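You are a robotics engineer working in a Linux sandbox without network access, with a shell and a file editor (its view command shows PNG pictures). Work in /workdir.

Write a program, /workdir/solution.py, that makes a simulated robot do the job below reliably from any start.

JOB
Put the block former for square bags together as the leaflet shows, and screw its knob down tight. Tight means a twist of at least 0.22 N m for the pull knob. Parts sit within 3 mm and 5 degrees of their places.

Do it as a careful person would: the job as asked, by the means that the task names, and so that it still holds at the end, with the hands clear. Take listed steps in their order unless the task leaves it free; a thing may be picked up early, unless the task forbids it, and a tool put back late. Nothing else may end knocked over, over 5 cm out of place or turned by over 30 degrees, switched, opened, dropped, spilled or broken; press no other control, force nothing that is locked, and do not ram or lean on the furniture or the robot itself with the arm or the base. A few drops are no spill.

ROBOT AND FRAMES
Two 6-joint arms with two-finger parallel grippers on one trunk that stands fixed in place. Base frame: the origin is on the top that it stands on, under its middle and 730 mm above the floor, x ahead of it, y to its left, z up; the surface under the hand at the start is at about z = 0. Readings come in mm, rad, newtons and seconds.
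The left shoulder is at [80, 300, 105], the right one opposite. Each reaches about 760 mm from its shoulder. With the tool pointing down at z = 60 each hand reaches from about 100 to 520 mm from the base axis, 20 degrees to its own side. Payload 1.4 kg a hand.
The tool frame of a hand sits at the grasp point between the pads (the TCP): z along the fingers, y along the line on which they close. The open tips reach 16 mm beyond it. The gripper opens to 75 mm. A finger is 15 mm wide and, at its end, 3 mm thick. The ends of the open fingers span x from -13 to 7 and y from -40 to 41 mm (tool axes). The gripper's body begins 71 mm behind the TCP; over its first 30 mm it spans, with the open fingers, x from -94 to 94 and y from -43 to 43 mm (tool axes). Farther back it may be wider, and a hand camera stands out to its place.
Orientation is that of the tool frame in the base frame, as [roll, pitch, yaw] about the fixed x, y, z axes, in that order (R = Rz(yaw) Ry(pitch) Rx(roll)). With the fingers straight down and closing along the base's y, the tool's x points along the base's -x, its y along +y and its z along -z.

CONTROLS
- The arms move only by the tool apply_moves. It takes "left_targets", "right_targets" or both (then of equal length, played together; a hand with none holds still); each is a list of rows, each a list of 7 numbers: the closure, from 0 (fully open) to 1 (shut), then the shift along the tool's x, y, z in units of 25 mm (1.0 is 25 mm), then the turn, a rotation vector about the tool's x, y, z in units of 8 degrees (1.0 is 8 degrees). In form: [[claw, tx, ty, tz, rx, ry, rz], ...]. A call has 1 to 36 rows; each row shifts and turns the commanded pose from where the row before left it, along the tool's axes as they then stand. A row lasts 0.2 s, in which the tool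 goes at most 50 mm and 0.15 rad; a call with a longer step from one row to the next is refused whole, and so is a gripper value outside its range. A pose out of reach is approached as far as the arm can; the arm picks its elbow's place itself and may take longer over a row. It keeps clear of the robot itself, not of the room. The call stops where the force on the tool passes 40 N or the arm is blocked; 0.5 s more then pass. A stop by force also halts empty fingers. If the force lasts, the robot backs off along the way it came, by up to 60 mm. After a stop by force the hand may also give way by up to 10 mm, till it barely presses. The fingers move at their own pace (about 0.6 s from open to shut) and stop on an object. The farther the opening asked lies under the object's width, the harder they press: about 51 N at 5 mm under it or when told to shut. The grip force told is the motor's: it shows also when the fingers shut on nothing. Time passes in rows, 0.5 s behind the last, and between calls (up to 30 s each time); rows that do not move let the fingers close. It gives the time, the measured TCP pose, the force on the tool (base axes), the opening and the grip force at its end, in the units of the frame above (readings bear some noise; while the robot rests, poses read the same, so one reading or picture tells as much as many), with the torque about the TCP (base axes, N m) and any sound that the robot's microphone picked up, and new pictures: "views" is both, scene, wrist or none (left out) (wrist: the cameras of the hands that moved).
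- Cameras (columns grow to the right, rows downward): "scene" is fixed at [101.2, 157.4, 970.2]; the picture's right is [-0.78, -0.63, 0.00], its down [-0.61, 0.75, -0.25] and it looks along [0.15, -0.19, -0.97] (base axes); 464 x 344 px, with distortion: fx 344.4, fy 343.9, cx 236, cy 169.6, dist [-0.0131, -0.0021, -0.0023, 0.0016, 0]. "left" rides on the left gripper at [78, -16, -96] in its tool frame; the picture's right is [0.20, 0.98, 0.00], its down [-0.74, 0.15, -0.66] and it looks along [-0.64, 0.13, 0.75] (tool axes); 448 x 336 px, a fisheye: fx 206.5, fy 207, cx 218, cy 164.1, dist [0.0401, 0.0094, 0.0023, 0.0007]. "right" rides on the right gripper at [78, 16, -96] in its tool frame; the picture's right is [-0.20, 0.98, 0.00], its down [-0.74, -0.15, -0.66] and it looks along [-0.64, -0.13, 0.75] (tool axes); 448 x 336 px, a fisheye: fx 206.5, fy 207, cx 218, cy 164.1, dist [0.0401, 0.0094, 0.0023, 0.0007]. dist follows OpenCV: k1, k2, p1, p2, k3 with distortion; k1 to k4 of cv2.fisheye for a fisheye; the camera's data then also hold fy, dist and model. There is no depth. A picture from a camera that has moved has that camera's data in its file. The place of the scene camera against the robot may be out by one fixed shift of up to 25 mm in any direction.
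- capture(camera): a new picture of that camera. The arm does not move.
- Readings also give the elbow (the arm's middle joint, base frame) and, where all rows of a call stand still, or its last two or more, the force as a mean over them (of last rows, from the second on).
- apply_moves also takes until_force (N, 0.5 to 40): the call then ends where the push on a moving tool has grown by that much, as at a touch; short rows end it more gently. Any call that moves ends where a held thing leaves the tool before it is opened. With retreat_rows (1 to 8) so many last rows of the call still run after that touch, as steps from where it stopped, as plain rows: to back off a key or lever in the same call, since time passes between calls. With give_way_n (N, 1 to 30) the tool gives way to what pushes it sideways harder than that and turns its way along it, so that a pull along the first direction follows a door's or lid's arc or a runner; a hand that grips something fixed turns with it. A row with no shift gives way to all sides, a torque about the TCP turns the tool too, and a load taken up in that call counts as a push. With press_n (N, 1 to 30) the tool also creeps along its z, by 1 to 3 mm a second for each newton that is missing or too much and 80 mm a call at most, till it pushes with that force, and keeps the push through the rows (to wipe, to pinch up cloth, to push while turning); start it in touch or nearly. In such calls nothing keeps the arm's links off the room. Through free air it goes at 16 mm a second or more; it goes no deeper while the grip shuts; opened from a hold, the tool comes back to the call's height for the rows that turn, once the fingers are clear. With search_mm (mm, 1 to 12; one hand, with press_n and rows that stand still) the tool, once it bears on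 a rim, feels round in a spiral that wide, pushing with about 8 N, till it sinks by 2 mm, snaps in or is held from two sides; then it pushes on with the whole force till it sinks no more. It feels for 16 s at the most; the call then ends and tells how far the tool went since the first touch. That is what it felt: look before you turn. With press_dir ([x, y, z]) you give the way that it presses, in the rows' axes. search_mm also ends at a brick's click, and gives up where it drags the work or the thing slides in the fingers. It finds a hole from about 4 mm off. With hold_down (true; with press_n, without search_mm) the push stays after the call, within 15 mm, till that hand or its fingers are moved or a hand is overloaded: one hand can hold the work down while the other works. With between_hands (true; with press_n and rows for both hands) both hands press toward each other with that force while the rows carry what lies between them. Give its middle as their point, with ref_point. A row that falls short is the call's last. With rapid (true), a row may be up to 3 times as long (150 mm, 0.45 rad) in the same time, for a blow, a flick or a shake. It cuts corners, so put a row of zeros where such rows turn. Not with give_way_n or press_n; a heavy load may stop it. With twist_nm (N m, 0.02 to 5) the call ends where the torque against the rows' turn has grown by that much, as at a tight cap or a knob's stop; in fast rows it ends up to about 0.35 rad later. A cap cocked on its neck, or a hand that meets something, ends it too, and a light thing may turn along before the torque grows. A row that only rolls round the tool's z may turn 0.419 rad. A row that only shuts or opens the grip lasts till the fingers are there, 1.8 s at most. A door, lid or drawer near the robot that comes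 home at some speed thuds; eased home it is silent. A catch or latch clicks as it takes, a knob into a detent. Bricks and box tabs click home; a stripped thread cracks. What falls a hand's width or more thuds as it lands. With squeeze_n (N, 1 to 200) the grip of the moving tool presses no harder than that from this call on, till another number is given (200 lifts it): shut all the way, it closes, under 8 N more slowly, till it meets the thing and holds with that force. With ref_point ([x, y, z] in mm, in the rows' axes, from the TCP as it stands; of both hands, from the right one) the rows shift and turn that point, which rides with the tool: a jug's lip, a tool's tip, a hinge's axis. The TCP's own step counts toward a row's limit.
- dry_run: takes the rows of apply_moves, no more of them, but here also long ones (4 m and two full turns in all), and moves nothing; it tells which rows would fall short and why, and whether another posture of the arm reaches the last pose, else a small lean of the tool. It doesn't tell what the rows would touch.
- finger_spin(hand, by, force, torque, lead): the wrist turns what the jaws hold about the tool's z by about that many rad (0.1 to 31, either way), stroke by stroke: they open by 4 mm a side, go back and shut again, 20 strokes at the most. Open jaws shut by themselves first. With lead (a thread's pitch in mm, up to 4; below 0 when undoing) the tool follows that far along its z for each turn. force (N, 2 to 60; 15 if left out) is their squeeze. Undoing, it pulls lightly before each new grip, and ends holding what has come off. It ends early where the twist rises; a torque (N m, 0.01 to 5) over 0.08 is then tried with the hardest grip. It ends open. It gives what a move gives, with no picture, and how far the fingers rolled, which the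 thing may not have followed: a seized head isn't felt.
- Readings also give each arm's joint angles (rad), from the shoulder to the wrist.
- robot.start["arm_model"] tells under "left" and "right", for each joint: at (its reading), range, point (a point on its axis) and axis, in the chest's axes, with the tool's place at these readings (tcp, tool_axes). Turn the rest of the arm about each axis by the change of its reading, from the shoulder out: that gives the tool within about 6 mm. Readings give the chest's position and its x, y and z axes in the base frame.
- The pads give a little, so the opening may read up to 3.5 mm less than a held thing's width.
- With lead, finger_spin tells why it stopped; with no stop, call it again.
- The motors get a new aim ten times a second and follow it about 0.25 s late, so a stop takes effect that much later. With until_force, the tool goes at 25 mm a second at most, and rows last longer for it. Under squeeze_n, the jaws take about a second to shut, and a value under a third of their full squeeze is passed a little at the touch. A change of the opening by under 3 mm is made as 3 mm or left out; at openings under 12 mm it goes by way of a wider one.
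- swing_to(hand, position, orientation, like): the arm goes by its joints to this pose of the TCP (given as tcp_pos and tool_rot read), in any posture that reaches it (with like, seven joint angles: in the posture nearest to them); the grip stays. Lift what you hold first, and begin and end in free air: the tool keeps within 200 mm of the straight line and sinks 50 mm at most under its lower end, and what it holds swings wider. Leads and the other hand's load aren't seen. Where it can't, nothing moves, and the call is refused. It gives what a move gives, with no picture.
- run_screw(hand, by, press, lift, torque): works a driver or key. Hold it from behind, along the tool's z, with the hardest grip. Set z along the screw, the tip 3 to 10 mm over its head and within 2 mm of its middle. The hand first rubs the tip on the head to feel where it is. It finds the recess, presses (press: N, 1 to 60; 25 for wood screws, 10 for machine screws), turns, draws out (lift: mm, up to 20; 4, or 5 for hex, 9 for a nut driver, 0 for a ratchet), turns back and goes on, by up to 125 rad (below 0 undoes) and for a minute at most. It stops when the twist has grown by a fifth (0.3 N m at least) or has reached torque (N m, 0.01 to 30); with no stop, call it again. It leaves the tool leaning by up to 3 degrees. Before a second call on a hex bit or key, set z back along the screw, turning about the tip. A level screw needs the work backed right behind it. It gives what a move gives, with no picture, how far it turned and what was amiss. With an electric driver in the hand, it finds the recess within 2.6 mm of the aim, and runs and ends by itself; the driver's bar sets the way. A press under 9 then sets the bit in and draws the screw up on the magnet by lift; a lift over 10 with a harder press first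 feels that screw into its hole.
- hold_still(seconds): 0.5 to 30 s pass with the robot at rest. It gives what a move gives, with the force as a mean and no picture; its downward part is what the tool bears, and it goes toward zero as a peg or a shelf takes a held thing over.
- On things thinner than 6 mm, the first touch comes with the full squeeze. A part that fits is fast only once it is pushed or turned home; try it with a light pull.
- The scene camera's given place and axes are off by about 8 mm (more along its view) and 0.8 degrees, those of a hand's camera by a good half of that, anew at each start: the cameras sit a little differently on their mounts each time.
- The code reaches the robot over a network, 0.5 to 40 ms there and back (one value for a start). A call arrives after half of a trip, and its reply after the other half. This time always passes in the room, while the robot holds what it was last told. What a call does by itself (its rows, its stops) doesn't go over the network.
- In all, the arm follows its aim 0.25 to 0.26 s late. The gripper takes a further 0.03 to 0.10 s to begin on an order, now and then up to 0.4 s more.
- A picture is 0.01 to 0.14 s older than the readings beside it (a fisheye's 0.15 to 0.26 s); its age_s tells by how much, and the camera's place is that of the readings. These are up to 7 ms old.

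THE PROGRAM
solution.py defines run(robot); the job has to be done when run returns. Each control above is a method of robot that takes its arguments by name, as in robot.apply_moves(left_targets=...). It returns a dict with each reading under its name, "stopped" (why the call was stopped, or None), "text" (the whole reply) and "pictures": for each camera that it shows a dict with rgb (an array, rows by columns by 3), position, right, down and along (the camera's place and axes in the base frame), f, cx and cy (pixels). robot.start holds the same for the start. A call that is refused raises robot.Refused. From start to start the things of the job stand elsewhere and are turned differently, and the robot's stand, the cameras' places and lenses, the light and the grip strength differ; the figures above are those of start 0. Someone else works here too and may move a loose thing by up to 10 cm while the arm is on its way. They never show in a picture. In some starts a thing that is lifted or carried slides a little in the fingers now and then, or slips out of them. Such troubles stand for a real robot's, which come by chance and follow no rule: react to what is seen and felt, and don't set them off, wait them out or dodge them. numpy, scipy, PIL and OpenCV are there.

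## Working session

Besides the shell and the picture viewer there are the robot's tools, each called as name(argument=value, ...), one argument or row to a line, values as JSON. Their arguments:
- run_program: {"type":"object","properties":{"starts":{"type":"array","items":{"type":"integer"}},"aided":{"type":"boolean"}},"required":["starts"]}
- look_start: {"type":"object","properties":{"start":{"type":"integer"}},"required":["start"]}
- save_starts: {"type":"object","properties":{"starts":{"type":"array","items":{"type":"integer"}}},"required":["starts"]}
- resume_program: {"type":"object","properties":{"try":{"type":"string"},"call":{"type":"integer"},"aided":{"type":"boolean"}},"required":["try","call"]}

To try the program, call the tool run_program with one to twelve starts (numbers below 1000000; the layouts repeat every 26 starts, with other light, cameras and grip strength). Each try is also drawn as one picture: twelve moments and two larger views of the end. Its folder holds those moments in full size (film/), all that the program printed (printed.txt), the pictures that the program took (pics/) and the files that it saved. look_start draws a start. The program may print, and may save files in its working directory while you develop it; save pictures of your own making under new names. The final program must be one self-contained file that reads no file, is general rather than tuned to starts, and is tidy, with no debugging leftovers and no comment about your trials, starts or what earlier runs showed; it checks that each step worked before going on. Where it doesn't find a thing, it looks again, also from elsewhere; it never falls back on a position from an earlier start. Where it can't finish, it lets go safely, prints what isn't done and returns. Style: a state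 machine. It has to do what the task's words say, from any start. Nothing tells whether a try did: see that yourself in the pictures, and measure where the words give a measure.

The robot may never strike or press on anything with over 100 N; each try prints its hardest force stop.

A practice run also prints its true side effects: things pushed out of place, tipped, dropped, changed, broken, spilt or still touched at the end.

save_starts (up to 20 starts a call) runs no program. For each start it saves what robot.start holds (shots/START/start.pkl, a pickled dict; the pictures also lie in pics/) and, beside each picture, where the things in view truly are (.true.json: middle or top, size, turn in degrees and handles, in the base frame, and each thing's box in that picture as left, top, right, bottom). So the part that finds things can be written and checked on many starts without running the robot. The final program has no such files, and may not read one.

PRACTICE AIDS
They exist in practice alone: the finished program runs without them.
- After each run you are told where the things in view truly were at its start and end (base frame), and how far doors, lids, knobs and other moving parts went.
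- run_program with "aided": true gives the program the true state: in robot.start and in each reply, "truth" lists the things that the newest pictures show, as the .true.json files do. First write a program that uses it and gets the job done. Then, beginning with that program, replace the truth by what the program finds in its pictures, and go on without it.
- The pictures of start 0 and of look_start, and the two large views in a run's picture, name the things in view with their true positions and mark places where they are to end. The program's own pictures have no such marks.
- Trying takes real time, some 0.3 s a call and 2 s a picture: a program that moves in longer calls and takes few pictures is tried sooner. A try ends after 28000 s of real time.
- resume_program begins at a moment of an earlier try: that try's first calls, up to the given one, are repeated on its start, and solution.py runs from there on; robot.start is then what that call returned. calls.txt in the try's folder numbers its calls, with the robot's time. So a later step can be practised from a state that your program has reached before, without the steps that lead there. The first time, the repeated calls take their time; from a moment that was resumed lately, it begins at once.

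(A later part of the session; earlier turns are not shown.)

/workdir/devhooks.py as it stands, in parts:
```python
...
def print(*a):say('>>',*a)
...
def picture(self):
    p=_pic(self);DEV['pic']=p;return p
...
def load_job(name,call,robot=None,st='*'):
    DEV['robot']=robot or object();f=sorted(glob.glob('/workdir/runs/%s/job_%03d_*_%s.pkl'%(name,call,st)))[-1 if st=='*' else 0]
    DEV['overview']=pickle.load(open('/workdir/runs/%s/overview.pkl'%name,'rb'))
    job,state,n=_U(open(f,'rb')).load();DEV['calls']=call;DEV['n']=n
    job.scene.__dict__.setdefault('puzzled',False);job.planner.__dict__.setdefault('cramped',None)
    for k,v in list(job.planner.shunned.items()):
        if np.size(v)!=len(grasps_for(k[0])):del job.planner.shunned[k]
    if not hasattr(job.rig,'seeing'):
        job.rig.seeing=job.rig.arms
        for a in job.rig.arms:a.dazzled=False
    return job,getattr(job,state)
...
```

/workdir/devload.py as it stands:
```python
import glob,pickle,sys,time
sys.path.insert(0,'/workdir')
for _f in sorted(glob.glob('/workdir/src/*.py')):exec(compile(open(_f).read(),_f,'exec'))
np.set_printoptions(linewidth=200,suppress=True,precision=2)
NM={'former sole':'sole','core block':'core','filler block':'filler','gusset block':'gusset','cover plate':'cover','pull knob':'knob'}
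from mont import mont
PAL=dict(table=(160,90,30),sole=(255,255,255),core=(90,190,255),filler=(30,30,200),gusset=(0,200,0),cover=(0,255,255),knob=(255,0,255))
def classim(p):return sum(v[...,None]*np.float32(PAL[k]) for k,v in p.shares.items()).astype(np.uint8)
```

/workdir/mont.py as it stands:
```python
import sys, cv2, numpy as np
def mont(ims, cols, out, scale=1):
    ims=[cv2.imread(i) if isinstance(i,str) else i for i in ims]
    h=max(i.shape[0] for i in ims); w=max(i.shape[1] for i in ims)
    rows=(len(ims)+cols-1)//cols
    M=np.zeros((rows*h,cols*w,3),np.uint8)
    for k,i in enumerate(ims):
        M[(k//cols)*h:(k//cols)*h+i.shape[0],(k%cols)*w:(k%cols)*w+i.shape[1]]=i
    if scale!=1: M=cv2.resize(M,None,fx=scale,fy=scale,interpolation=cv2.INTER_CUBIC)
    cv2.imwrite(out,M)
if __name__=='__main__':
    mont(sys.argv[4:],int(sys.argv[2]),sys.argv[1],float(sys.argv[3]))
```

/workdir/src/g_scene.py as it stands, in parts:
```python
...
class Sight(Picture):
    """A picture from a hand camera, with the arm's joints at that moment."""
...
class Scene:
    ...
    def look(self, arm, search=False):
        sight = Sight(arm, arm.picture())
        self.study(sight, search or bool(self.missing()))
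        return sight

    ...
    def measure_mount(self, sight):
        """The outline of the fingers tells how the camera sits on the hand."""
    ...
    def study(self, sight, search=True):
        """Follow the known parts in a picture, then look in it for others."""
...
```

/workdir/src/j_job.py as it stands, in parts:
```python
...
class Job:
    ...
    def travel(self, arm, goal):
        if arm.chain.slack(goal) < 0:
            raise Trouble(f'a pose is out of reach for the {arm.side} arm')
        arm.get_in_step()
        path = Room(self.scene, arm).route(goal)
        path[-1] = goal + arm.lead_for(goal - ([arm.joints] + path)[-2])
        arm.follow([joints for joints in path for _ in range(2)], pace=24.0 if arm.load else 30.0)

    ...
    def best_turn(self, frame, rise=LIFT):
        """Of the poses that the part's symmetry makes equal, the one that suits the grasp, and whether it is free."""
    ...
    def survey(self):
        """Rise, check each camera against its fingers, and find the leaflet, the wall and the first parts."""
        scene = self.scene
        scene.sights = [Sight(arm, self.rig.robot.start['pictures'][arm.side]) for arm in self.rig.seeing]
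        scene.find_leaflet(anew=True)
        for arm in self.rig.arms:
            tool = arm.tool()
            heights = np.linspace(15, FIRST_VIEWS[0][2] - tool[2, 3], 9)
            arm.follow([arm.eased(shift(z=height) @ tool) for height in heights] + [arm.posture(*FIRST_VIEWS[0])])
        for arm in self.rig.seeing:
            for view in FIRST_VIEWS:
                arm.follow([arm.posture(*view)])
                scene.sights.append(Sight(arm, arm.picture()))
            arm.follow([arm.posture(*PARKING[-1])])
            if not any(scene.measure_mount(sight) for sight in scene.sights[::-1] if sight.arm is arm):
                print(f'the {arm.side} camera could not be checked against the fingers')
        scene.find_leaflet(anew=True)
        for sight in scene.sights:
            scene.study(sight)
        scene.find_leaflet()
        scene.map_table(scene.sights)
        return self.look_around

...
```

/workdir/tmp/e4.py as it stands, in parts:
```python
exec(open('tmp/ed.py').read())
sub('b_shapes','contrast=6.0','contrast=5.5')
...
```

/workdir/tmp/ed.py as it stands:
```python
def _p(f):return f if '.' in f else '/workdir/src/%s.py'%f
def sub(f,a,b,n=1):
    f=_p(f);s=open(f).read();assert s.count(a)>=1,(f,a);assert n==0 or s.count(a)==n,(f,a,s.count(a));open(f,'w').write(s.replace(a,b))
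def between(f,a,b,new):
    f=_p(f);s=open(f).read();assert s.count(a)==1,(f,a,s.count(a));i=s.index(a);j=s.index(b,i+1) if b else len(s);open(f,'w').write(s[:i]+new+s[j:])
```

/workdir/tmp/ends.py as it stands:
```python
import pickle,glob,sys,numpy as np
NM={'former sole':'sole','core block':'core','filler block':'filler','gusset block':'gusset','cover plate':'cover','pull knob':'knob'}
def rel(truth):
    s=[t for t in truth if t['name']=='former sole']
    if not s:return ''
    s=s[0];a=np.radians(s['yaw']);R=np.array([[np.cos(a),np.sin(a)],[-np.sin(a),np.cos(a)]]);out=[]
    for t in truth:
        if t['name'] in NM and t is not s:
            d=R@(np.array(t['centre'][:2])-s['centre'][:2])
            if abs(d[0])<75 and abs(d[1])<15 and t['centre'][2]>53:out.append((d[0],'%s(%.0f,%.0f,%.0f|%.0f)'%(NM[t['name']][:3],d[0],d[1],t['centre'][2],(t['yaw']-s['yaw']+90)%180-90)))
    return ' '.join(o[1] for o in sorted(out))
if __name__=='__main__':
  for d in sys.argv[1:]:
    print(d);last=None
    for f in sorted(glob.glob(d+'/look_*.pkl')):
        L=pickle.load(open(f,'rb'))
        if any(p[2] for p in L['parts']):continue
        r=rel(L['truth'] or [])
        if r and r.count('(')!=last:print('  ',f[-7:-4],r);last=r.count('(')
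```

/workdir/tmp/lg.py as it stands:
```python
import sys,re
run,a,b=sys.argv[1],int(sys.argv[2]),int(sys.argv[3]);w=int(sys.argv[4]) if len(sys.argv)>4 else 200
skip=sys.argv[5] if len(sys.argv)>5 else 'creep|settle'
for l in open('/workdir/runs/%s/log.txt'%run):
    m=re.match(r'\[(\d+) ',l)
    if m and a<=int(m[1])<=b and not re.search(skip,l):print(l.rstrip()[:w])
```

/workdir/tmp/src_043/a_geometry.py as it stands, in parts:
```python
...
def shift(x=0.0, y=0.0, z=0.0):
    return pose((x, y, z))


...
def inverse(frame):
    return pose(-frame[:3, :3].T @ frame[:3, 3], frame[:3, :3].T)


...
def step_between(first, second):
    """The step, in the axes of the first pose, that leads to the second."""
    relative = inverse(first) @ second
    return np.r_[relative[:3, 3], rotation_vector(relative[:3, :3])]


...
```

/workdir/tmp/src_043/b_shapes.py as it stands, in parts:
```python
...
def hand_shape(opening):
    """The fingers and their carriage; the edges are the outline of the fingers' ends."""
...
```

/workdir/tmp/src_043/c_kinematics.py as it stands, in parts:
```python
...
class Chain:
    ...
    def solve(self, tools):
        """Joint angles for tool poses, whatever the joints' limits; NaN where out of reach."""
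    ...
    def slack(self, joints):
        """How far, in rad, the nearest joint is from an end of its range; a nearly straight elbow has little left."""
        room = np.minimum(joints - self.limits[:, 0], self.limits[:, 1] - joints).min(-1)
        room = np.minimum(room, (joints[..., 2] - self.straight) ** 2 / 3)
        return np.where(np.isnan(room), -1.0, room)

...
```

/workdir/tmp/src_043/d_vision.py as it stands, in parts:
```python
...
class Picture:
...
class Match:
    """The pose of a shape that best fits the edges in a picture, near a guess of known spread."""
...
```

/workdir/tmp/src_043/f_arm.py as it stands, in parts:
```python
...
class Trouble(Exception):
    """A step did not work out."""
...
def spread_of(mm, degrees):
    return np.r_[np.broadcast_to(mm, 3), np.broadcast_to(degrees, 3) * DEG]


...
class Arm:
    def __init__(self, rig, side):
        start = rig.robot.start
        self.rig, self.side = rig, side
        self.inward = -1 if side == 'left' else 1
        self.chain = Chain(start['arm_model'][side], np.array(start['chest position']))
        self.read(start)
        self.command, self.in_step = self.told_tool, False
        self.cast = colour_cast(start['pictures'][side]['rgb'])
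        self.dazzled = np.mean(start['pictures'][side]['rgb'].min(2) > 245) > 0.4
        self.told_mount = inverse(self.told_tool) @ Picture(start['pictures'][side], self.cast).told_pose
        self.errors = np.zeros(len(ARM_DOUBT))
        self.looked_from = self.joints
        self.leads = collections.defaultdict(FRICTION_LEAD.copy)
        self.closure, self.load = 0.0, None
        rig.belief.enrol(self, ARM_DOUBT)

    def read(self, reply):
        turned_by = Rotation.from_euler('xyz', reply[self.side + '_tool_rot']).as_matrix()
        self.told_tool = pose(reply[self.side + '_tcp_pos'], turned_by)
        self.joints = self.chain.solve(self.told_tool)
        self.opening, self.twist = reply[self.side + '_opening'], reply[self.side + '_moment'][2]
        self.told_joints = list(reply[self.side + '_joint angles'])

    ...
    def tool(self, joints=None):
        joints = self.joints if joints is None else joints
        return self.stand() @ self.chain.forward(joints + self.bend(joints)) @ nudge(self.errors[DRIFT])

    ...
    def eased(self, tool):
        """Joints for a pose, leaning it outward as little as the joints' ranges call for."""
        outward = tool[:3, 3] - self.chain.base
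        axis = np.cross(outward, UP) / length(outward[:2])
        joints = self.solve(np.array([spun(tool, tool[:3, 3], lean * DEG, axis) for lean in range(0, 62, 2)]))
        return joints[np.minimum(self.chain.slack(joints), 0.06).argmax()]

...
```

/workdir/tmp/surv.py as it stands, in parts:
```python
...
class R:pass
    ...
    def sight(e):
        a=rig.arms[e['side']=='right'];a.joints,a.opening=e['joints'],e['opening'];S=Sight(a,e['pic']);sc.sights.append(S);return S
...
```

View /workdir/tmp/m.jpg

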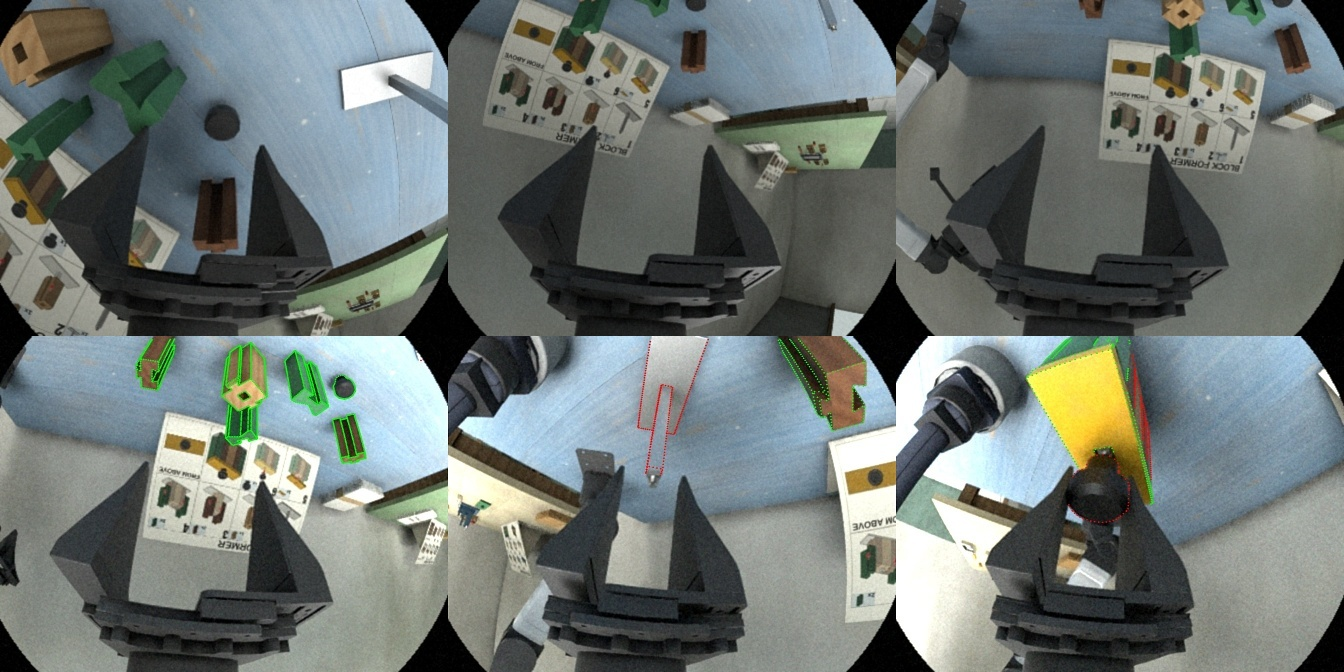

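```bash
cd /workdir && cat src/d_vision.py; sed -n '/    def top_part/,/    def former_fit/p' src/g_scene.py
```

```text
# ----------------------------------------------------------------------------
# Pictures, and fitting a shape's edges to them
# ----------------------------------------------------------------------------
# Mean and spread of redness, blueness and brightness, once the camera's cast is taken out
COLOURS = {'table': ((-0.13, 0.10, 4.72), (0.035, 0.028, 0.3)), 'sole': ((0.0, -0.01, 4.9), (0.025, 0.04, 0.3)),
           'core': ((0.20, -0.32, 4.4), (0.04, 0.06, 0.4)), 'filler': ((0.31, -0.21, 3.8), (0.07, 0.07, 0.42)),
           'gusset': ((-0.48, -0.27, 4.0), (0.12, 0.1, 0.45)), 'cover': ((0.22, -1.05, 4.6), (0.05, 0.22, 0.4)),
           'knob': ((-0.03, 0.03, 3.6), (0.06, 0.05, 0.42))}


def hues_of(rgb):
    red, green, blue = np.log(cv2.GaussianBlur(rgb.astype(np.float32), (0, 0), 0.6) + 6).transpose(2, 0, 1)
    return np.stack([red - green, blue - green, (red + green + blue) / 3], -1)


def colour_cast(rgb):
    """How a camera's colours are off, judged by the blue table top, which has to be in the picture."""
    hues = hues_of(rgb).reshape(-1, 3)
    hues = hues[(hues[:, 2] > np.median(hues[:, 2]) - 0.3) & (hues[:, 1] > -0.08)]
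    blueness = hues[:, 1] - hues[:, 0]
    table = hues[np.abs(blueness - np.percentile(blueness, 88) + 0.02) < 0.07]
    return np.median(table, axis=0) - COLOURS['table'][0]


def colour_shares(hues):
    """For each known colour, how likely each pixel is to show it."""
    odds = {name: (1 + (((hues - np.float32(mean)) / np.float32(spread)) ** 2).sum(-1) / 5) ** -4 / np.prod(spread)
            for name, (mean, spread) in COLOURS.items()}
    total = sum(odds.values()) + 0.5
    return {name: (value / total).astype(np.float32) for name, value in odds.items()}


class Picture:
    def __init__(self, data, cast):
        rgb = data['rgb'].astype(np.float32)
        self.height, self.width = rgb.shape[:2]
        self.focal = np.array([data['f'], data.get('fy', data['f'])])
        self.middle = np.array([data['cx'], data['cy']])
        self.lens = np.array(data.get('dist', [0.0] * 5))
        self.fisheye = data.get('model') == 'fisheye'
        u, _, v = np.linalg.svd(np.array([data['right'], data['down'], data['along']]).T)
        self.told_pose = pose(data['position'], u @ v)
        unlit = (cv2.blur(rgb.max(2), (3, 3)) < 9).astype(np.uint8)
        rows, columns = np.indices(unlit.shape)
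        unlit[np.hypot(columns - self.middle[0], rows - self.middle[1]) < 0.45 * self.width] = 0
        unlit *= self.fisheye
        self.usable = self.open_view = cv2.erode(1 - unlit, np.ones((7, 7), np.uint8), borderValue=0) > 0
        self.pixel_rays = self.rays(np.stack([columns, rows], -1))
        self.shares = colour_shares(hues_of(rgb) - np.float32(cast))
        self.shares['paper'] = self.shares['sole']
        grey = rgb.mean(2, keepdims=True)
        self.tones = np.concatenate([grey, 1.5 * (rgb - grey)], 2) * np.float32(np.exp(-cast[2]))

    def camera(self):
        return self.told_pose

    def project(self, points):
        """Pixels of points given in the camera's frame."""
        k = self.lens
        if self.fisheye:
            aside = np.maximum(np.hypot(points[..., 0], points[..., 1]), 1e-9)
            angle = np.minimum(np.arctan2(aside, points[..., 2]), 1.7)
            a2 = angle * angle
            bent = angle * (1 + a2 * (k[0] + a2 * (k[1] + a2 * (k[2] + a2 * k[3]))))
            return points[..., :2] * (bent / aside)[..., None] * self.focal + self.middle
        flat = points[..., :2] / np.maximum(points[..., 2:], 1e-3)
        r2 = np.minimum((flat * flat).sum(-1, keepdims=True), 1.5)
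        return flat * (1 + r2 * (k[0] + r2 * k[1])) * self.focal + self.middle

    def rays(self, pixels):
        """Unit rays through pixels, in the camera's frame."""
        flat = (np.asarray(pixels, float) - self.middle) / self.focal
        bent = np.maximum(np.linalg.norm(flat, axis=-1), 1e-9)
        k, size = self.lens, bent
        for _ in range(8):
            a2 = size * size
            size = bent / (1 + a2 * (k[0] + a2 * (k[1] + self.fisheye * a2 * (k[2] + a2 * k[3]))))
        angle = size if self.fisheye else np.arctan(size)
        return np.concatenate([flat * (np.sin(angle) / bent)[..., None], np.cos(angle)[..., None]], -1)

    def inside(self, pixels):
        column, row = np.round(pixels[..., 0]).astype(int), np.round(pixels[..., 1]).astype(int)
        within = (column >= 0) & (column < self.width) & (row >= 0) & (row < self.height)
        return within & self.usable[np.clip(row, 0, self.height - 1), np.clip(column, 0, self.width - 1)]

    def look_up(self, image, pixels):
        """The values of an image at pixels; NaN outside the open view."""
        columns = np.clip(np.round(pixels[..., 0]), 0, self.width - 1).astype(int)
        rows = np.clip(np.round(pixels[..., 1]), 0, self.height - 1).astype(int)
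        return np.where(self.open_view[rows, columns], image[rows, columns], np.nan)

    def window(self, shape, frame, pad):
        """The rows and columns in which a shape may show."""
        pixels = self.project(carry(frame, shape.skeleton))
        low = np.clip(pixels.min(0) - pad - 2, 0, (self.width, self.height)).astype(int)
        high = np.clip(pixels.max(0) + pad + 3, 0, (self.width, self.height)).astype(int)
        return slice(low[1], high[1]), slice(low[0], high[0])

    def silhouette(self, shape, frame, pad):
        """A window round a shape, and the shape's distance at each of its pixels."""
        window = self.window(shape, frame, pad)
        return window, self.depth_map([(shape, frame)], window)[window]

    def depth_map(self, bodies, window=(slice(0, 10 ** 4),) * 2):
        depth = np.full((self.height, self.width), np.inf)
        for shape, frame in bodies:
            part = tuple(slice(max(a.start, b.start), min(a.stop, b.stop))
                         for a, b in zip(window, self.window(shape, frame, 0)))
            rays = self.pixel_rays[part]
            if rays.size:
                found = shape.entry(-frame[:3, :3].T @ frame[:3, 3], rays.reshape(-1, 3) @ frame[:3, :3])
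                depth[part] = np.minimum(depth[part], found.reshape(rays.shape[:2]))
        return depth


def sample(image, pixels):
    grid = pixels.astype(np.float32).reshape(len(pixels), -1, 2)
    values = cv2.remap(image, grid[..., 0], grid[..., 1], cv2.INTER_LINEAR, borderMode=cv2.BORDER_REPLICATE)
    return values.reshape(pixels.shape[:-1] + image.shape[2:])


def hit_distance(rays, bodies, grow=0.0):
    """How far rays from the camera go before they meet one of the (shape, pose) bodies."""
    nearest = np.full(len(rays), np.inf)
    for shape, frame in bodies:
        centre = carry(frame, shape.centre)
        size = np.linalg.norm(rays, axis=1)
        close = np.linalg.norm(np.cross(rays, centre), axis=1) < (shape.radius + grow + 1) * size
        if close.any():
            eye = -frame[:3, :3].T @ frame[:3, 3]
            nearest[close] = np.minimum(nearest[close], shape.entry(eye, rays[close] @ frame[:3, :3], grow))
    return nearest


class EdgeView:
    """The edge points of a shape that a camera sees, with their pixels, normals and weights."""

    def __init__(self, picture, shape, frame, others):
        points, along = carry(frame, shape.points), shape.along @ frame[:3, :3].T
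        pixels = picture.project(points)
        tangent = (picture.project(points + 0.5 * along) - pixels) / 0.5
        scale = np.linalg.norm(tangent, axis=1)
        seen = picture.inside(pixels) & (scale > 0.12)
        seen[seen] = hit_distance(points[seen], [(shape, frame)], -0.12) > 1
        aside = np.cross(points[seen], along[seen])
        aside *= 0.2 / np.linalg.norm(aside, axis=1, keepdims=True)
        outline = seen.copy()
        outline[seen] = np.isinf(np.maximum(*[hit_distance(points[seen] + side * aside, [(shape, frame)])
                                              for side in (1, -1)]))
        if shape.outline_only:
            seen &= outline
        seen[seen] = hit_distance(points[seen], others, -0.1) > 1
        seen[seen] = hit_distance(points[seen], others, 1.5) > 1 - 4 / np.linalg.norm(points[seen], axis=1)
        self.local, self.pixels, self.outline = shape.points[seen], pixels[seen], outline[seen]
        self.tangent = tangent[seen] / scale[seen, None]
        self.normal = np.stack([-self.tangent[:, 1], self.tangent[:, 0]], 1)
        offset = self.pixels[None] - self.pixels[:, None]
        across = np.abs((offset * self.normal[:, None]).sum(2))
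        beside = np.abs((offset * self.tangent[:, None]).sum(2)) < 0.5 + 1.5 * scale[seen][None]
        parallel, owner = np.abs(self.tangent @ self.tangent.T), shape.owner[seen]
        rival = beside & (owner[None] != owner[:, None]) & (parallel > 0.85) & ((across > 0.35) | (parallel < 0.997))
        room = np.where(rival, across, 99).min(1, initial=99)
        self.room = np.where(self.outline, np.maximum(room, 6), room)
        self.weight = np.where(room > 2.5, 1, np.where(self.outline, 0.4, 0.04)) * np.minimum(scale[seen], 1.3)


def find_steps(image, view, reach):
    """Offset along its normal, and strength, of the colour step nearest each edge point."""
    offsets = np.arange(-reach - 1.5, reach + 1.6, 0.5)
    lines = view.pixels[:, None] + offsets[None, :, None] * view.normal[:, None]
    profile = sum(sample(image, lines + side * view.tangent[:, None]) for side in (-1.0, 0.0, 1.0)) / 3
    profile = profile.reshape(len(lines), len(offsets), -1)
    slope = np.linalg.norm(profile[:, 4:] + profile[:, 3:-1] - profile[:, 1:-3] - profile[:, :-4], axis=2) / 2
    where = offsets[3:-3]
    left, mid, right = slope[:, :-2], slope[:, 1:-1], slope[:, 2:]
    width = np.clip(0.5 * view.room, 1.0, 0.7 * reach)[:, None]
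    merit = np.where((mid >= left) & (mid > right), mid * np.exp(-0.5 * (where / width) ** 2), 0)
    best = merit.argmax(1)
    pick = np.arange(len(best)), best
    bend = np.minimum(left[pick] - 2 * mid[pick] + right[pick], -1e-6)
    found = where[best] + 0.5 * np.clip(0.5 * (left[pick] - right[pick]) / bend, -1, 1)
    return found, np.where(merit[pick] > 0, mid[pick], 0)


def edge_slopes(picture, frame, local, normal):
    """How each edge pixel moves along its normal with a step of the shape, in the shape's axes."""
    points = carry(frame, local)
    pixels = picture.project(points)
    push = np.stack([((picture.project(points + 0.05 * axis) - pixels) * normal).sum(1) / 0.05
                     for axis in frame[:3, :3].T], 1)
    return np.hstack([push, np.cross(local, push)]), pixels


class Match:
    """The pose of a shape that best fits the edges in a picture, near a guess of known spread."""

    def __init__(self, picture, shape, guess, spread, start, others, reaches):
        self.frame, self.support, self.surprise = start, 0.0, 0.0
        self.range = length(carry(start, shape.centre))
        prior = np.linalg.inv(spread)
        for reach in reaches:
            self.view = view = EdgeView(picture, shape, self.frame, others)
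            if view.weight.sum() < 3:
                return
            offset, strength = find_steps(picture.tones, view, reach)
            found = view.pixels + offset[:, None] * view.normal
            self.clarity = strength ** 2 / (strength ** 2 + shape.contrast ** 2)
            for sweep in range(3):
                slopes, pixels = edge_slopes(picture, self.frame, view.local, view.normal)
                self.miss = miss = ((found - pixels) * view.normal).sum(1)
                width = max(0.4, reach / (2.5 + 1.5 * sweep))
                weight = view.weight * self.clarity / (1 + (miss / width) ** 2) / max(0.5, reach / 4) ** 2
                information, pull = slopes.T @ (slopes * weight[:, None]), slopes.T @ (weight * miss)
                home = step_between(self.frame, guess)
                self.frame = self.frame @ nudge(np.linalg.solve(information + prior, pull + prior @ home))
        counts = view.weight * np.where(view.outline, 1, 0.5)
        expected = np.where(view.outline, 1, 0.25 + 0.75 * self.clarity)
        self.support = counts @ (self.clarity / (1 + (miss / 0.8) ** 4)) / (counts @ expected)
        sight_line = self.frame[:3, :3].T @ carry(self.frame, shape.centre)
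        floor = np.diag(np.r_[np.full(3, 0.0012 * self.range), np.full(3, (0.1 + 0.001 * self.range) * DEG)] ** 2)
        floor[:3, :3] += np.outer(sight_line, sight_line) * 0.004 ** 2
        soften = np.linalg.inv(np.eye(6) + information @ floor)
        self.information, self.rest = soften @ information, soften @ -prior @ step_between(self.frame, guess)
        self.pull = self.pull_toward(guess)
        self.surprise = step_between(guess, self.frame) @ np.linalg.solve(spread + floor, step_between(guess, self.frame))

    def pull_toward(self, frame):
        return self.rest + self.information @ step_between(frame, self.frame)
    def top_part(self):
        return next(self.seated[name] for name in ('cover', 'core', 'sole') if name in self.seated)

    def former_fit(self, sight, gains, moved, shifts):
```

```bash
cd /workdir && sed -n '/    def follow/,/    def top_part/p' src/g_scene.py; sed -n '/    def is_buried/,/    def former_fit/p' src/g_scene.py | head -50; cat > tmp/t.py <<'EOF'
exec(open('/workdir/devload.py').read());exec(open('/workdir/devhooks.py').read())
say=lambda *a:None
P=builtins.print
job,st=load_job('045_start148',235,st='set_down');arm,part,g=job.arm,job.part,job.move.grasp
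spot,ok=job.best_turn(job.move.spot);P(ok,spot[:3,3],g.tool[:3,2],step_between(inverse(part.frame),g.tool))
for h in (0,15,28):
    t=shift(z=h)@spot@inverse(part.frame);P(arm.solve(t),arm.slack(t),arm.eased(t))
for n in range(1,16):
    L=pickle.load(open('runs/045_start142/look_%03d.pkl'%n,'rb'))
    p=Picture(L['pic'],L['cast']);hand=hand_shape(round(L['opening']*2)/2);guess=inverse(L['mount'])
    sp=np.diag(spread_of((2.6,2.8,4.8),1.0)**2)
    m=max((Match(p,hand,guess,sp,shift(x,y)@guess,[],(6,4,2,2)) for x in(-4,0,4) for y in(-4,0,4)),key=lambda m:m.support)
    P(n,round(L['opening']),'%.2f'%m.support,'clarity %.2f'%m.clarity.mean(),'fit %.2f'%((m.clarity/(1+(m.miss/.8)**4)).sum()/m.clarity.sum()),step_between(guess,m.frame)*[1,1,1,57,57,57])
EOF
OMP_NUM_THREADS=1 python3 tmp/t.py
```

```text
    def follow(self, sight, part, camera_slopes):
        """Correct a part's pose by a picture; False if the part should show there and does not."""
        guess, others = sight.frame_of(part), self.bodies(sight, part)
        points = carry(guess, part.shape.points[::4])
        shown = sight.inside(sight.project(points)) & (hit_distance(points, others + [sight.own_hand()], -1) > 1)
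        loose = part.holder is None and part.seat is None
        if shown.mean() < (0.45 if loose else 0.1):
            return True
        slopes = sight.slopes(guess, camera_slopes, part, part.holder is not None)
        if part.holder:
            match = self.match_in_hand(sight, part, slopes, others)
        else:
            match = sight.locate(part.kind, [guess], self.belief.foresee(slopes), others, slide=not self.is_buried(part))
        coloured = match.colour > (0.3 if match.support < 0.85 else -0.05) or self.is_buried(part)
        if match.support > (0.42 if part.holder and part.kind == 'knob' else 0.55) and coloured and match.surprise < 40:
            self.belief.update(slopes, match.information, match.pull_toward(guess))
            part.trust, part.sight, part.match = min(part.trust + 1, 3), sight, match
        elif loose and match.area > 60:
            gone, close = match.colour < -0.1, match.range < 330
            part.trust -= 2 * gone + close + (gone and close)
            if part.trust < 0:
                self.forget(part)
        return part.sight is sight or match.support > 0.45 and match.colour > 0.8

    def top_part(self):
    def is_buried(self, part):
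        """Under its blocks only a rim of the sole shows, which mirrors the table's colour."""
        return part.seat == 'sole' and 'first filler' in self.seated

    def follow(self, sight, part, camera_slopes):
        """Correct a part's pose by a picture; False if the part should show there and does not."""
        guess, others = sight.frame_of(part), self.bodies(sight, part)
        points = carry(guess, part.shape.points[::4])
        shown = sight.inside(sight.project(points)) & (hit_distance(points, others + [sight.own_hand()], -1) > 1)
        loose = part.holder is None and part.seat is None
        if shown.mean() < (0.45 if loose else 0.1):
            return True
        slopes = sight.slopes(guess, camera_slopes, part, part.holder is not None)
        if part.holder:
            match = self.match_in_hand(sight, part, slopes, others)
        else:
            match = sight.locate(part.kind, [guess], self.belief.foresee(slopes), others, slide=not self.is_buried(part))
        coloured = match.colour > (0.3 if match.support < 0.85 else -0.05) or self.is_buried(part)
        if match.support > (0.42 if part.holder and part.kind == 'knob' else 0.55) and coloured and match.surprise < 40:
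            self.belief.update(slopes, match.information, match.pull_toward(guess))
            part.trust, part.sight, part.match = min(part.trust + 1, 3), sight, match
        elif loose and match.area > 60:
            gone, close = match.colour < -0.1, match.range < 330
            part.trust -= 2 * gone + close + (gone and close)
            if part.trust < 0:
                self.forget(part)
        return part.sight is sight or match.support > 0.45 and match.colour > 0.8

    def top_part(self):
        return next(self.seated[name] for name in ('cover', 'core', 'sole') if name in self.seated)

    def former_fit(self, sight, gains, moved, shifts):
True [390. 420.   0.] [ 0.95  0.   -0.31] [-6.64 -0.33 12.2   0.    0.02  0.01]
[0.17 0.46 1.75 1.37 2.79 2.09] -0.02734170926619095 [0.17 0.46 1.75 1.37 2.79 2.09]
[0.17 0.44 1.72 1.42 2.79 2.09] -0.026527459939359233 [0.17 0.44 1.72 1.42 2.79 2.09]
[0.17 0.43 1.69 1.47 2.79 2.09] -0.02582275204258222 [0.17 0.43 1.69 1.47 2.79 2.09]
1 75 0.68 clarity 0.86 fit 0.78 [-4.15 -6.2   6.39 -1.25 -0.15  0.37]
2 75 0.79 clarity 0.81 fit 0.97 [-0.32 -3.63 -0.47  0.07  0.5  -0.24]
3 75 0.73 clarity 0.80 fit 0.92 [ 0.75 -3.53 -1.37  0.07  0.29  0.15]
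4 75 0.81 clarity 0.84 fit 0.96 [ 0.37 -3.04 -0.94  0.3   0.35  0.05]
5 75 0.97 clarity 0.97 fit 1.00 [ 0.35 -2.3  -0.72  0.29  0.36 -0.1 ]
6 75 0.75 clarity 0.77 fit 0.96 [ 0.28 -2.44 -0.59  0.33  0.11 -0.11]
7 75 0.90 clarity 0.92 fit 0.97 [-0.17  0.17  0.11  0.2   0.24  0.38]
8 75 0.92 clarity 0.95 fit 0.98 [-0.18  0.17  0.02  0.26  0.2   0.41]
9 75 0.82 clarity 0.84 fit 0.99 [-0.26  0.13  0.27  0.32  0.1   0.4 ]
10 38 0.90 clarity 0.92 fit 0.99 [-0.83 -1.36  0.98 -0.12 -0.21 -0.15]
11 38 0.91 clarity 0.92 fit 1.00 [-0.7  -1.36  1.28 -0.2  -0.2  -0.14]
12 12 0.63 clarity 0.72 fit 0.92 [-0.29 -0.75  1.04 -0.6  -0.89 -0.69]
13 12 0.58 clarity 0.65 fit 0.90 [-6.7   2.58  3.26  1.22 -1.17 -0.91]
14 38 0.68 clarity 0.71 fit 0.95 [-0.31 -0.51  2.19 -0.33 -0.16 -0.19]
15 38 0.74 clarity 0.76 fit 0.98 [-0.08 -0.57  2.14 -0.43 -0.28 -0.02]
```

```bash
cd /workdir && python3 - <<'EOF'
exec(open('tmp/ed.py').read())
sub('j_job',"""        if arm.chain.slack(goal) < 0:
            raise Trouble(f'a pose is out of reach for the {arm.side} arm')
""","""        if arm.chain.slack(goal) < -0.25:
            raise Trouble(f'a pose is out of reach for the {arm.side} arm')
        goal = np.clip(goal, *(arm.chain.limits + (0.01, -0.01)).T)
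""")
sub('j_job',"""            if not any(scene.measure_mount(sight) for sight in scene.sights[::-1] if sight.arm is arm):
                print(f'the {arm.side} camera could not be checked against the fingers')
""","""            arm.checked = any(scene.measure_mount(sight) for sight in scene.sights[::-1] if sight.arm is arm)
""")
sub('g_scene',"""        sight = Sight(arm, arm.picture())
        self.study(""","""        sight = Sight(arm, arm.picture())
        arm.checked = arm.checked or not arm.load and self.measure_mount(sight)
        self.study(""")
sub('f_arm',"self.errors = np.zeros(len(ARM_DOUBT))\n","self.errors, self.checked = np.zeros(len(ARM_DOUBT)), False\n")
sub('/workdir/devhooks.py',"    if not hasattr(job.rig,'seeing'):","    for a in job.rig.arms:a.__dict__.setdefault('checked',True)\n    if not hasattr(job.rig,'seeing'):")
EOF
python3 tmp/lg.py 045_start149 236 246 220 'creep|settle|STATE'; python3 tmp/lg.py 045_start146 297 303 220 'creep|settle|STATE'; python3 tmp/lg.py 045_start142 494 494 900 'creep|settle|STATE' | cut -c1-60
```

```text
[237 t393] look 50 l gus= s0.72 c0.98 u0, fil= s0.76 c0.68 u0, cor= s0.84 c0.86 u1, sol= s0.87 c-0.29 u0, fil= s0.85 c0.65 u0
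[237 t393]   MISFIT ccor[0.2, -0.3, 0.4] ffil[0.5, -0.4, 0.2] sfil[0.2, -0.3, 0.1] sgus[1.2, 0.0, 0.0] | TRUE gus(-55,0,56|1) fil(-34,-0,56|0) cor(1,0,56|0) fil(36,0,56|1)
[237 t393] >> the left hand takes the gusset to a free spot
[240 t403] look 51 l gus s0.87 c0.99 u13, RE gus[701, 339, 50] up[0.0, 0.0, 1.0] s0.88 c0.99 r228
[240 t403] >> the left hand takes the gusset to a free spot
[243 t407] look 52 l gus s0.87 c0.99 u10, RE gus[701, 338, 50] up[-0.0, -0.0, 1.0] s0.88 c0.98 r233
[243 t407] >> the left hand takes the gusset to a free spot
[246 t412] look 53 l gus s0.89 c0.99 u0
[298 t544] look 65 l gus= s0.67 c0.98 u2, fil= s0.67 c0.42 u0, cor= s0.70 c0.74 u1, sol= s0.72 c-0.61 u8, fil= s0.68 c0.35 u0, gus= s0.71 c0.51 u0
[298 t544]   MISFIT ccor[0.7, 1.1, 0.4] sfil[0.5, 0.5, 0.7] ffil[0.9, 0.6, 0.4] sgus[0.4, 0.5, 0.6] fgus[0.8, -0.2, 0.5] | TRUE gus(-56,-0,56|0) fil(-34,-1,56|0) cor(1,-1,56|0) fil(35,-1,56|0) gus(57,-1,56|0)
[298 t544] >> the right hand takes the cover to a free spot
[302 t558] look 66 r cov s0.94 c0.96 u5, gus= s0.78 c0.98 u1, fil= s0.89 c0.69 u1, cor= s0.89 c0.89 u1, sol= s0.72 c-0.25 u2
[302 t558] >> the right hand takes the cover to a free spot
[494 t920] look 97 l kno* FAIL s0.46 c0.59 u1, cov= s0.79 c0
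[494 t920] >> align: the knob is not seen in the hand
```

```bash
cd /workdir && python3 - <<'EOF'
exec(open('tmp/ed.py').read())
sub('g_scene',"(0.42 if part.holder and part.kind == 'knob'","(0.36 if part.holder and part.kind == 'knob'")
EOF
python3 -c "exec(open('devload.py').read())"; df -h /workdir | tail -1; du -sh runs
```

```text
/dev/vda        252G   15G   67G  18% /
14G	runs
```

run_program(
  starts=[150,151,152,153,154,155,156,157,158,159,160,161],
  aided=true,
)

```text
start 150: the program ran to its end; ended at 893 s after 494 calls; force stops 0; side effects: none; picture: runs/046_start150/film.png
truly, at the start (base frame, mm): former sole middle [119.0, 73.0, 63.0], turned 102.0 degrees; core block middle [359.0, -10.0, 50.0], turned -132.0 degrees; filler block middle [300.0, 505.0, 50.0], turned 113.0 degrees; gusset block middle [265.0, 322.0, 50.0], turned 134.0 degrees; filler block middle [249.0, -162.0, 50.0], turned -79.0 degrees; gusset block middle [299.0, 124.0, 50.0], turned -101.0 degrees; cover plate middle [62.0, -109.0, 6.0], turned 1.0 degrees; pull knob middle [400.0, 84.0, 18.0], turned -43.0 degrees; leaflet middle [595.0, 115.0, 133.0], turned -94.0 degrees; banded white bag stack middle [610.0, 660.0, 19.0], turned 2.0 degrees
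truly, at the end (base frame, mm): former sole middle [214.0, -4.0, 63.0], turned 96.0 degrees; core block middle [213.0, -4.0, 56.0], turned -84.0 degrees; filler block middle [209.0, 31.0, 56.0], turned 96.0 degrees; gusset block middle [208.0, 52.0, 56.0], turned 96.0 degrees; filler block middle [217.0, -40.0, 56.0], turned -84.0 degrees; gusset block middle [220.0, -61.0, 56.0], turned -84.0 degrees; cover plate middle [214.0, -4.0, 112.0], turned -84.0 degrees; pull knob middle [214.0, -4.0, 135.0], turned 136.0 degrees

start 151: the program ran to its end; ended at 1044 s after 584 calls; force stops 0; side effects: none; picture: runs/046_start151/film.png
truly, at the start (base frame, mm): former sole middle [385.0, 196.0, 63.0], turned -1.0 degrees; core block middle [356.0, -32.0, 50.0], turned 96.0 degrees; filler block middle [155.0, 72.0, 50.0], turned -84.0 degrees; gusset block middle [128.0, -79.0, 50.0], turned -168.0 degrees; filler block middle [469.0, -258.0, 50.0], turned -20.0 degrees; gusset block middle [264.0, -350.0, 50.0], turned 31.0 degrees; cover plate middle [292.0, -147.0, 6.0], turned -32.0 degrees; pull knob middle [301.0, 59.0, 18.0], turned 155.0 degrees; leaflet middle [622.0, -58.0, 133.0], turned -89.0 degrees; banded white bag stack middle [660.0, 510.0, 19.0], turned 2.0 degrees
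truly, at the end (base frame, mm): former sole middle [196.0, 23.0, 63.0], turned -95.0 degrees; core block middle [197.0, 22.0, 56.0], turned 85.0 degrees; filler block middle [193.0, -14.0, 56.0], turned -96.0 degrees; gusset block middle [191.0, -35.0, 56.0], turned -97.0 degrees; filler block middle [200.0, 57.0, 56.0], turned 85.0 degrees; gusset block middle [203.0, 78.0, 56.0], turned 85.0 degrees; cover plate middle [196.0, 23.0, 112.0], turned -96.0 degrees; pull knob middle [196.0, 23.0, 135.0], turned -26.0 degrees

start 152: the program ran to its end; ended at 1003 s after 560 calls; force stops 0; side effects: none; picture: runs/046_start152/film.png
truly, at the start (base frame, mm): former sole middle [135.0, 43.0, 63.0], turned 140.0 degrees; core block middle [376.0, 303.0, 50.0], turned -68.0 degrees; filler block middle [298.0, -42.0, 50.0], turned 118.0 degrees; gusset block middle [396.0, 0.0, 50.0], turned 107.0 degrees; filler block middle [332.0, 172.0, 50.0], turned 31.0 degrees; gusset block middle [457.0, -82.0, 50.0], turned 92.0 degrees; cover plate middle [281.0, -164.0, 6.0], turned -2.0 degrees; pull knob middle [262.0, 84.0, 18.0], turned -111.0 degrees; leaflet middle [639.0, -18.0, 133.0], turned -93.0 degrees; banded white bag stack middle [660.0, 610.0, 19.0], turned 2.0 degrees
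truly, at the end (base frame, mm): former sole middle [165.0, 23.0, 63.0], turned 86.0 degrees; core block middle [165.0, 22.0, 56.0], turned -94.0 degrees; filler block middle [168.0, 57.0, 56.0], turned 86.0 degrees; gusset block middle [161.0, -34.0, 56.0], turned -94.0 degrees; filler block middle [163.0, -13.0, 56.0], turned -94.0 degrees; gusset block middle [169.0, 79.0, 56.0], turned 87.0 degrees; cover plate middle [165.0, 22.0, 112.0], turned 87.0 degrees; pull knob middle [165.0, 23.0, 135.0], turned 156.0 degrees

start 153: the program ran to its end; ended at 946 s after 528 calls; force stops 0; side effects: none; picture: runs/046_start153/film.png
truly, at the start (base frame, mm): former sole middle [457.0, -149.0, 63.0], turned 110.0 degrees; core block middle [449.0, 142.0, 50.0], turned -168.0 degrees; filler block middle [172.0, 187.0, 50.0], turned -126.0 degrees; gusset block middle [368.0, 210.0, 50.0], turned 119.0 degrees; filler block middle [212.0, -174.0, 50.0], turned -119.0 degrees; gusset block middle [357.0, -226.0, 50.0], turned -102.0 degrees; cover plate middle [283.0, -343.0, 6.0], turned -147.0 degrees; pull knob middle [207.0, 126.0, 18.0], turned -90.0 degrees; leaflet middle [660.0, 56.0, 133.0], turned -93.0 degrees; banded white bag stack middle [660.0, 510.0, 19.0], turned 2.0 degrees
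truly, at the end (base frame, mm): former sole middle [269.0, -17.0, 63.0], turned 82.0 degrees; core block middle [269.0, -17.0, 56.0], turned 83.0 degrees; filler block middle [273.0, 17.0, 56.0], turned 83.0 degrees; gusset block middle [276.0, 38.0, 56.0], turned 83.0 degrees; filler block middle [264.0, -52.0, 56.0], turned -97.0 degrees; gusset block middle [261.0, -73.0, 56.0], turned -97.0 degrees; cover plate middle [269.0, -16.0, 112.0], turned -98.0 degrees; pull knob middle [269.0, -17.0, 135.0], turned -176.0 degrees

start 154: the program ran to its end; ended at 970 s after 547 calls; force stops 0; side effects: none; picture: runs/046_start154/film.png
truly, at the start (base frame, mm): former sole middle [323.0, -29.0, 63.0], turned -76.0 degrees; core block middle [469.0, -213.0, 50.0], turned -29.0 degrees; filler block middle [220.0, 39.0, 50.0], turned -96.0 degrees; gusset block middle [245.0, -137.0, 50.0], turned 11.0 degrees; filler block middle [368.0, -347.0, 50.0], turned -127.0 degrees; gusset block middle [524.0, -354.0, 50.0], turned -59.0 degrees; cover plate middle [523.0, -481.0, 6.0], turned 60.0 degrees; pull knob middle [377.0, -243.0, 18.0], turned 103.0 degrees; banded white bag stack middle [247.0, 474.0, 19.0], turned 47.0 degrees; leaflet middle [699.0, -9.0, 133.0], turned -40.0 degrees
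truly, at the end (base frame, mm): former sole middle [342.0, -2.0, 63.0], turned -108.0 degrees; core block middle [342.0, -2.0, 56.0], turned 72.0 degrees; filler block middle [354.0, 32.0, 56.0], turned 72.0 degrees; gusset block middle [326.0, -55.0, 56.0], turned -108.0 degrees; filler block middle [332.0, -35.0, 56.0], turned -108.0 degrees; gusset block middle [361.0, 51.0, 56.0], turned 71.0 degrees; cover plate middle [342.0, -1.0, 112.0], turned 73.0 degrees; pull knob middle [342.0, -2.0, 135.0], turned -5.0 degrees; banded white bag stack middle [247.0, 474.0, 19.0], turned 47.0 degrees

start 155: the program ran to its end; ended at 1101 s after 626 calls; force stops 0; side effects: none; picture: runs/046_start155/film.png
truly, at the start (base frame, mm): former sole middle [383.0, -16.0, 63.0], turned -166.0 degrees; core block middle [655.0, 75.0, 50.0], turned -142.0 degrees; filler block middle [385.0, 170.0, 50.0], turned 33.0 degrees; gusset block middle [484.0, -149.0, 50.0], turned -69.0 degrees; filler block middle [260.0, -122.0, 50.0], turned 89.0 degrees; gusset block middle [117.0, -81.0, 50.0], turned -176.0 degrees; cover plate middle [245.0, 86.0, 6.0], turned 3.0 degrees; pull knob middle [455.0, 140.0, 18.0], turned 154.0 degrees; leaflet middle [480.0, -334.0, 133.0], turned -177.0 degrees
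truly, at the end (base frame, mm): former sole middle [268.0, 45.0, 63.0], turned 104.0 degrees; core block middle [268.0, 45.0, 56.0], turned -76.0 degrees; filler block middle [277.0, 10.0, 56.0], turned -76.0 degrees; gusset block middle [282.0, -10.0, 56.0], turned -76.0 degrees; filler block middle [260.0, 79.0, 56.0], turned 104.0 degrees; gusset block middle [255.0, 99.0, 56.0], turned 104.0 degrees; cover plate middle [268.0, 45.0, 112.0], turned -76.0 degrees; pull knob middle [268.0, 45.0, 135.0], turned -2.0 degrees; leaflet middle [480.0, -334.0, 133.0], turned -177.0 degrees

start 156: the program ran to its end; ended at 1126 s after 628 calls; force stops 0; side effects: none; picture: runs/046_start156/film.png
truly, at the start (base frame, mm): former sole middle [186.0, -58.0, 63.0], turned -83.0 degrees; core block middle [280.0, -177.0, 50.0], turned 150.0 degrees; filler block middle [274.0, 230.0, 50.0], turned 112.0 degrees; gusset block middle [350.0, 202.0, 50.0], turned -175.0 degrees; filler block middle [291.0, -5.0, 50.0], turned 29.0 degrees; gusset block middle [366.0, -283.0, 50.0], turned -76.0 degrees; cover plate middle [475.0, -171.0, 6.0], turned -176.0 degrees; pull knob middle [493.0, 184.0, 18.0], turned 100.0 degrees; banded white bag stack middle [660.0, 510.0, 19.0], turned 2.0 degrees; leaflet middle [661.0, -37.0, 133.0], turned -89.0 degrees
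truly, at the end (base frame, mm): former sole middle [171.0, 26.0, 63.0], turned -96.0 degrees; core block middle [171.0, 26.0, 56.0], turned -97.0 degrees; filler block middle [175.0, 62.0, 56.0], turned 83.0 degrees; gusset block middle [177.0, 83.0, 56.0], turned 83.0 degrees; filler block middle [167.0, -9.0, 56.0], turned -97.0 degrees; gusset block middle [165.0, -30.0, 56.0], turned -97.0 degrees; cover plate middle [172.0, 26.0, 112.0], turned -96.0 degrees; pull knob middle [171.0, 26.0, 135.0], turned -143.0 degrees

start 157: the program ran to its end; ended at 1010 s after 528 calls; force stops 0; side effects: none; picture: runs/046_start157/film.png
truly, at the start (base frame, mm): former sole middle [173.0, 105.0, 63.0], turned 174.0 degrees; core block middle [401.0, 120.0, 50.0], turned 24.0 degrees; filler block middle [403.0, 223.0, 50.0], turned 172.0 degrees; gusset block middle [279.0, -47.0, 50.0], turned 28.0 degrees; filler block middle [319.0, -398.0, 50.0], turned 147.0 degrees; gusset block middle [477.0, -175.0, 50.0], turned -38.0 degrees; cover plate middle [140.0, -147.0, 6.0], turned 70.0 degrees; pull knob middle [174.0, 189.0, 18.0], turned 37.0 degrees; banded white bag stack middle [660.0, 510.0, 19.0], turned 2.0 degrees; leaflet middle [649.0, -30.0, 133.0], turned -91.0 degrees
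truly, at the end (base frame, mm): former sole middle [150.0, 46.0, 63.0], turned 84.0 degrees; core block middle [151.0, 46.0, 56.0], turned -97.0 degrees; filler block middle [155.0, 81.0, 56.0], turned 83.0 degrees; gusset block middle [145.0, -10.0, 56.0], turned -97.0 degrees; filler block middle [147.0, 11.0, 56.0], turned -97.0 degrees; gusset block middle [158.0, 102.0, 56.0], turned 83.0 degrees; cover plate middle [150.0, 46.0, 112.0], turned -96.0 degrees; pull knob middle [150.0, 46.0, 135.0], turned -172.0 degrees

start 158: the program ran to its end; ended at 993 s after 567 calls; force stops 0; side effects: none; picture: runs/046_start158/film.png
truly, at the start (base frame, mm): former sole middle [191.0, 156.0, 63.0], turned -27.0 degrees; core block middle [384.0, 253.0, 50.0], turned 25.0 degrees; filler block middle [411.0, 116.0, 50.0], turned 104.0 degrees; gusset block middle [247.0, 298.0, 50.0], turned -151.0 degrees; filler block middle [228.0, -114.0, 50.0], turned -30.0 degrees; gusset block middle [260.0, -285.0, 50.0], turned -116.0 degrees; cover plate middle [359.0, -178.0, 6.0], turned 63.0 degrees; pull knob middle [473.0, 289.0, 18.0], turned 164.0 degrees; leaflet middle [650.0, 63.0, 133.0], turned -84.0 degrees; banded white bag stack middle [660.0, 610.0, 19.0], turned 2.0 degrees
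truly, at the end (base frame, mm): former sole middle [292.0, 48.0, 63.0], turned -81.0 degrees; core block middle [292.0, 48.0, 56.0], turned -81.0 degrees; filler block middle [286.0, 82.0, 56.0], turned 99.0 degrees; gusset block middle [283.0, 103.0, 56.0], turned 99.0 degrees; filler block middle [298.0, 13.0, 56.0], turned -81.0 degrees; gusset block middle [301.0, -7.0, 56.0], turned -81.0 degrees; cover plate middle [292.0, 48.0, 112.0], turned 99.0 degrees; pull knob middle [292.0, 48.0, 135.0], turned 53.0 degrees

start 159: the program ran to its end; ended at 976 s after 543 calls; force stops 0; side effects: none; picture: runs/046_start159/film.png
truly, at the start (base frame, mm): former sole middle [254.0, 3.0, 63.0], turned -18.0 degrees; core block middle [398.0, -4.0, 50.0], turned -68.0 degrees; filler block middle [342.0, 177.0, 50.0], turned -178.0 degrees; gusset block middle [132.0, 117.0, 50.0], turned 110.0 degrees; filler block middle [465.0, -77.0, 50.0], turned -86.0 degrees; gusset block middle [118.0, -27.0, 50.0], turned 120.0 degrees; cover plate middle [357.0, -166.0, 6.0], turned 167.0 degrees; pull knob middle [363.0, 88.0, 18.0], turned 10.0 degrees; leaflet middle [637.0, 156.0, 133.0], turned -94.0 degrees; banded white bag stack middle [660.0, 610.0, 19.0], turned 2.0 degrees
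truly, at the end (base frame, mm): former sole middle [253.0, -3.0, 63.0], turned -85.0 degrees; core block middle [254.0, -3.0, 56.0], turned -85.0 degrees; filler block middle [251.0, 32.0, 56.0], turned 95.0 degrees; gusset block middle [250.0, 53.0, 56.0], turned 94.0 degrees; filler block middle [257.0, -38.0, 56.0], turned -85.0 degrees; gusset block middle [260.0, -59.0, 56.0], turned -85.0 degrees; cover plate middle [253.0, -3.0, 112.0], turned -86.0 degrees; pull knob middle [253.0, -3.0, 135.0], turned -11.0 degrees

start 160: the program ran to its end; ended at 1043 s after 568 calls; force stops 0; side effects: none; picture: runs/046_start160/film.png
truly, at the start (base frame, mm): former sole middle [307.0, -340.0, 63.0], turned -62.0 degrees; core block middle [557.0, -250.0, 50.0], turned 105.0 degrees; filler block middle [308.0, -59.0, 50.0], turned -49.0 degrees; gusset block middle [279.0, 73.0, 50.0], turned -15.0 degrees; filler block middle [568.0, -370.0, 50.0], turned -119.0 degrees; gusset block middle [371.0, -480.0, 50.0], turned -103.0 degrees; cover plate middle [344.0, -180.0, 6.0], turned -34.0 degrees; pull knob middle [175.0, -6.0, 18.0], turned -175.0 degrees; banded white bag stack middle [247.0, 474.0, 19.0], turned 47.0 degrees; leaflet middle [617.0, 82.0, 133.0], turned -43.0 degrees
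truly, at the end (base frame, mm): former sole middle [173.0, 32.0, 63.0], turned 89.0 degrees; core block middle [173.0, 33.0, 56.0], turned 89.0 degrees; filler block middle [174.0, 68.0, 56.0], turned 89.0 degrees; gusset block middle [173.0, -23.0, 56.0], turned -91.0 degrees; filler block middle [173.0, -2.0, 56.0], turned -91.0 degrees; gusset block middle [175.0, 90.0, 56.0], turned 89.0 degrees; cover plate middle [173.0, 33.0, 112.0], turned 89.0 degrees; pull knob middle [173.0, 32.0, 135.0], turned 39.0 degrees; banded white bag stack middle [247.0, 474.0, 19.0], turned 47.0 degrees

start 161: the program ran to its end; ended at 968 s after 544 calls; force stops 0; side effects: none; picture: runs/046_start161/film.png
truly, at the start (base frame, mm): former sole middle [394.0, 232.0, 63.0], turned 166.0 degrees; core block middle [512.0, 483.0, 50.0], turned -18.0 degrees; filler block middle [397.0, 457.0, 50.0], turned -154.0 degrees; gusset block middle [309.0, 93.0, 50.0], turned -106.0 degrees; filler block middle [13.0, 136.0, 50.0], turned -71.0 degrees; gusset block middle [215.0, 1.0, 50.0], turned 39.0 degrees; cover plate middle [190.0, 214.0, 6.0], turned 16.0 degrees; pull knob middle [535.0, 240.0, 18.0], turned -104.0 degrees; leaflet middle [538.0, -15.0, 133.0], turned -141.0 degrees
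truly, at the end (base frame, mm): former sole middle [184.0, 12.0, 63.0], turned 86.0 degrees; core block middle [185.0, 13.0, 56.0], turned -94.0 degrees; filler block middle [188.0, 48.0, 56.0], turned 86.0 degrees; gusset block middle [181.0, -43.0, 56.0], turned -94.0 degrees; filler block middle [182.0, -22.0, 56.0], turned -94.0 degrees; gusset block middle [189.0, 69.0, 56.0], turned 85.0 degrees; cover plate middle [184.0, 12.0, 112.0], turned -94.0 degrees; pull knob middle [184.0, 12.0, 135.0], turned 36.0 degrees
```

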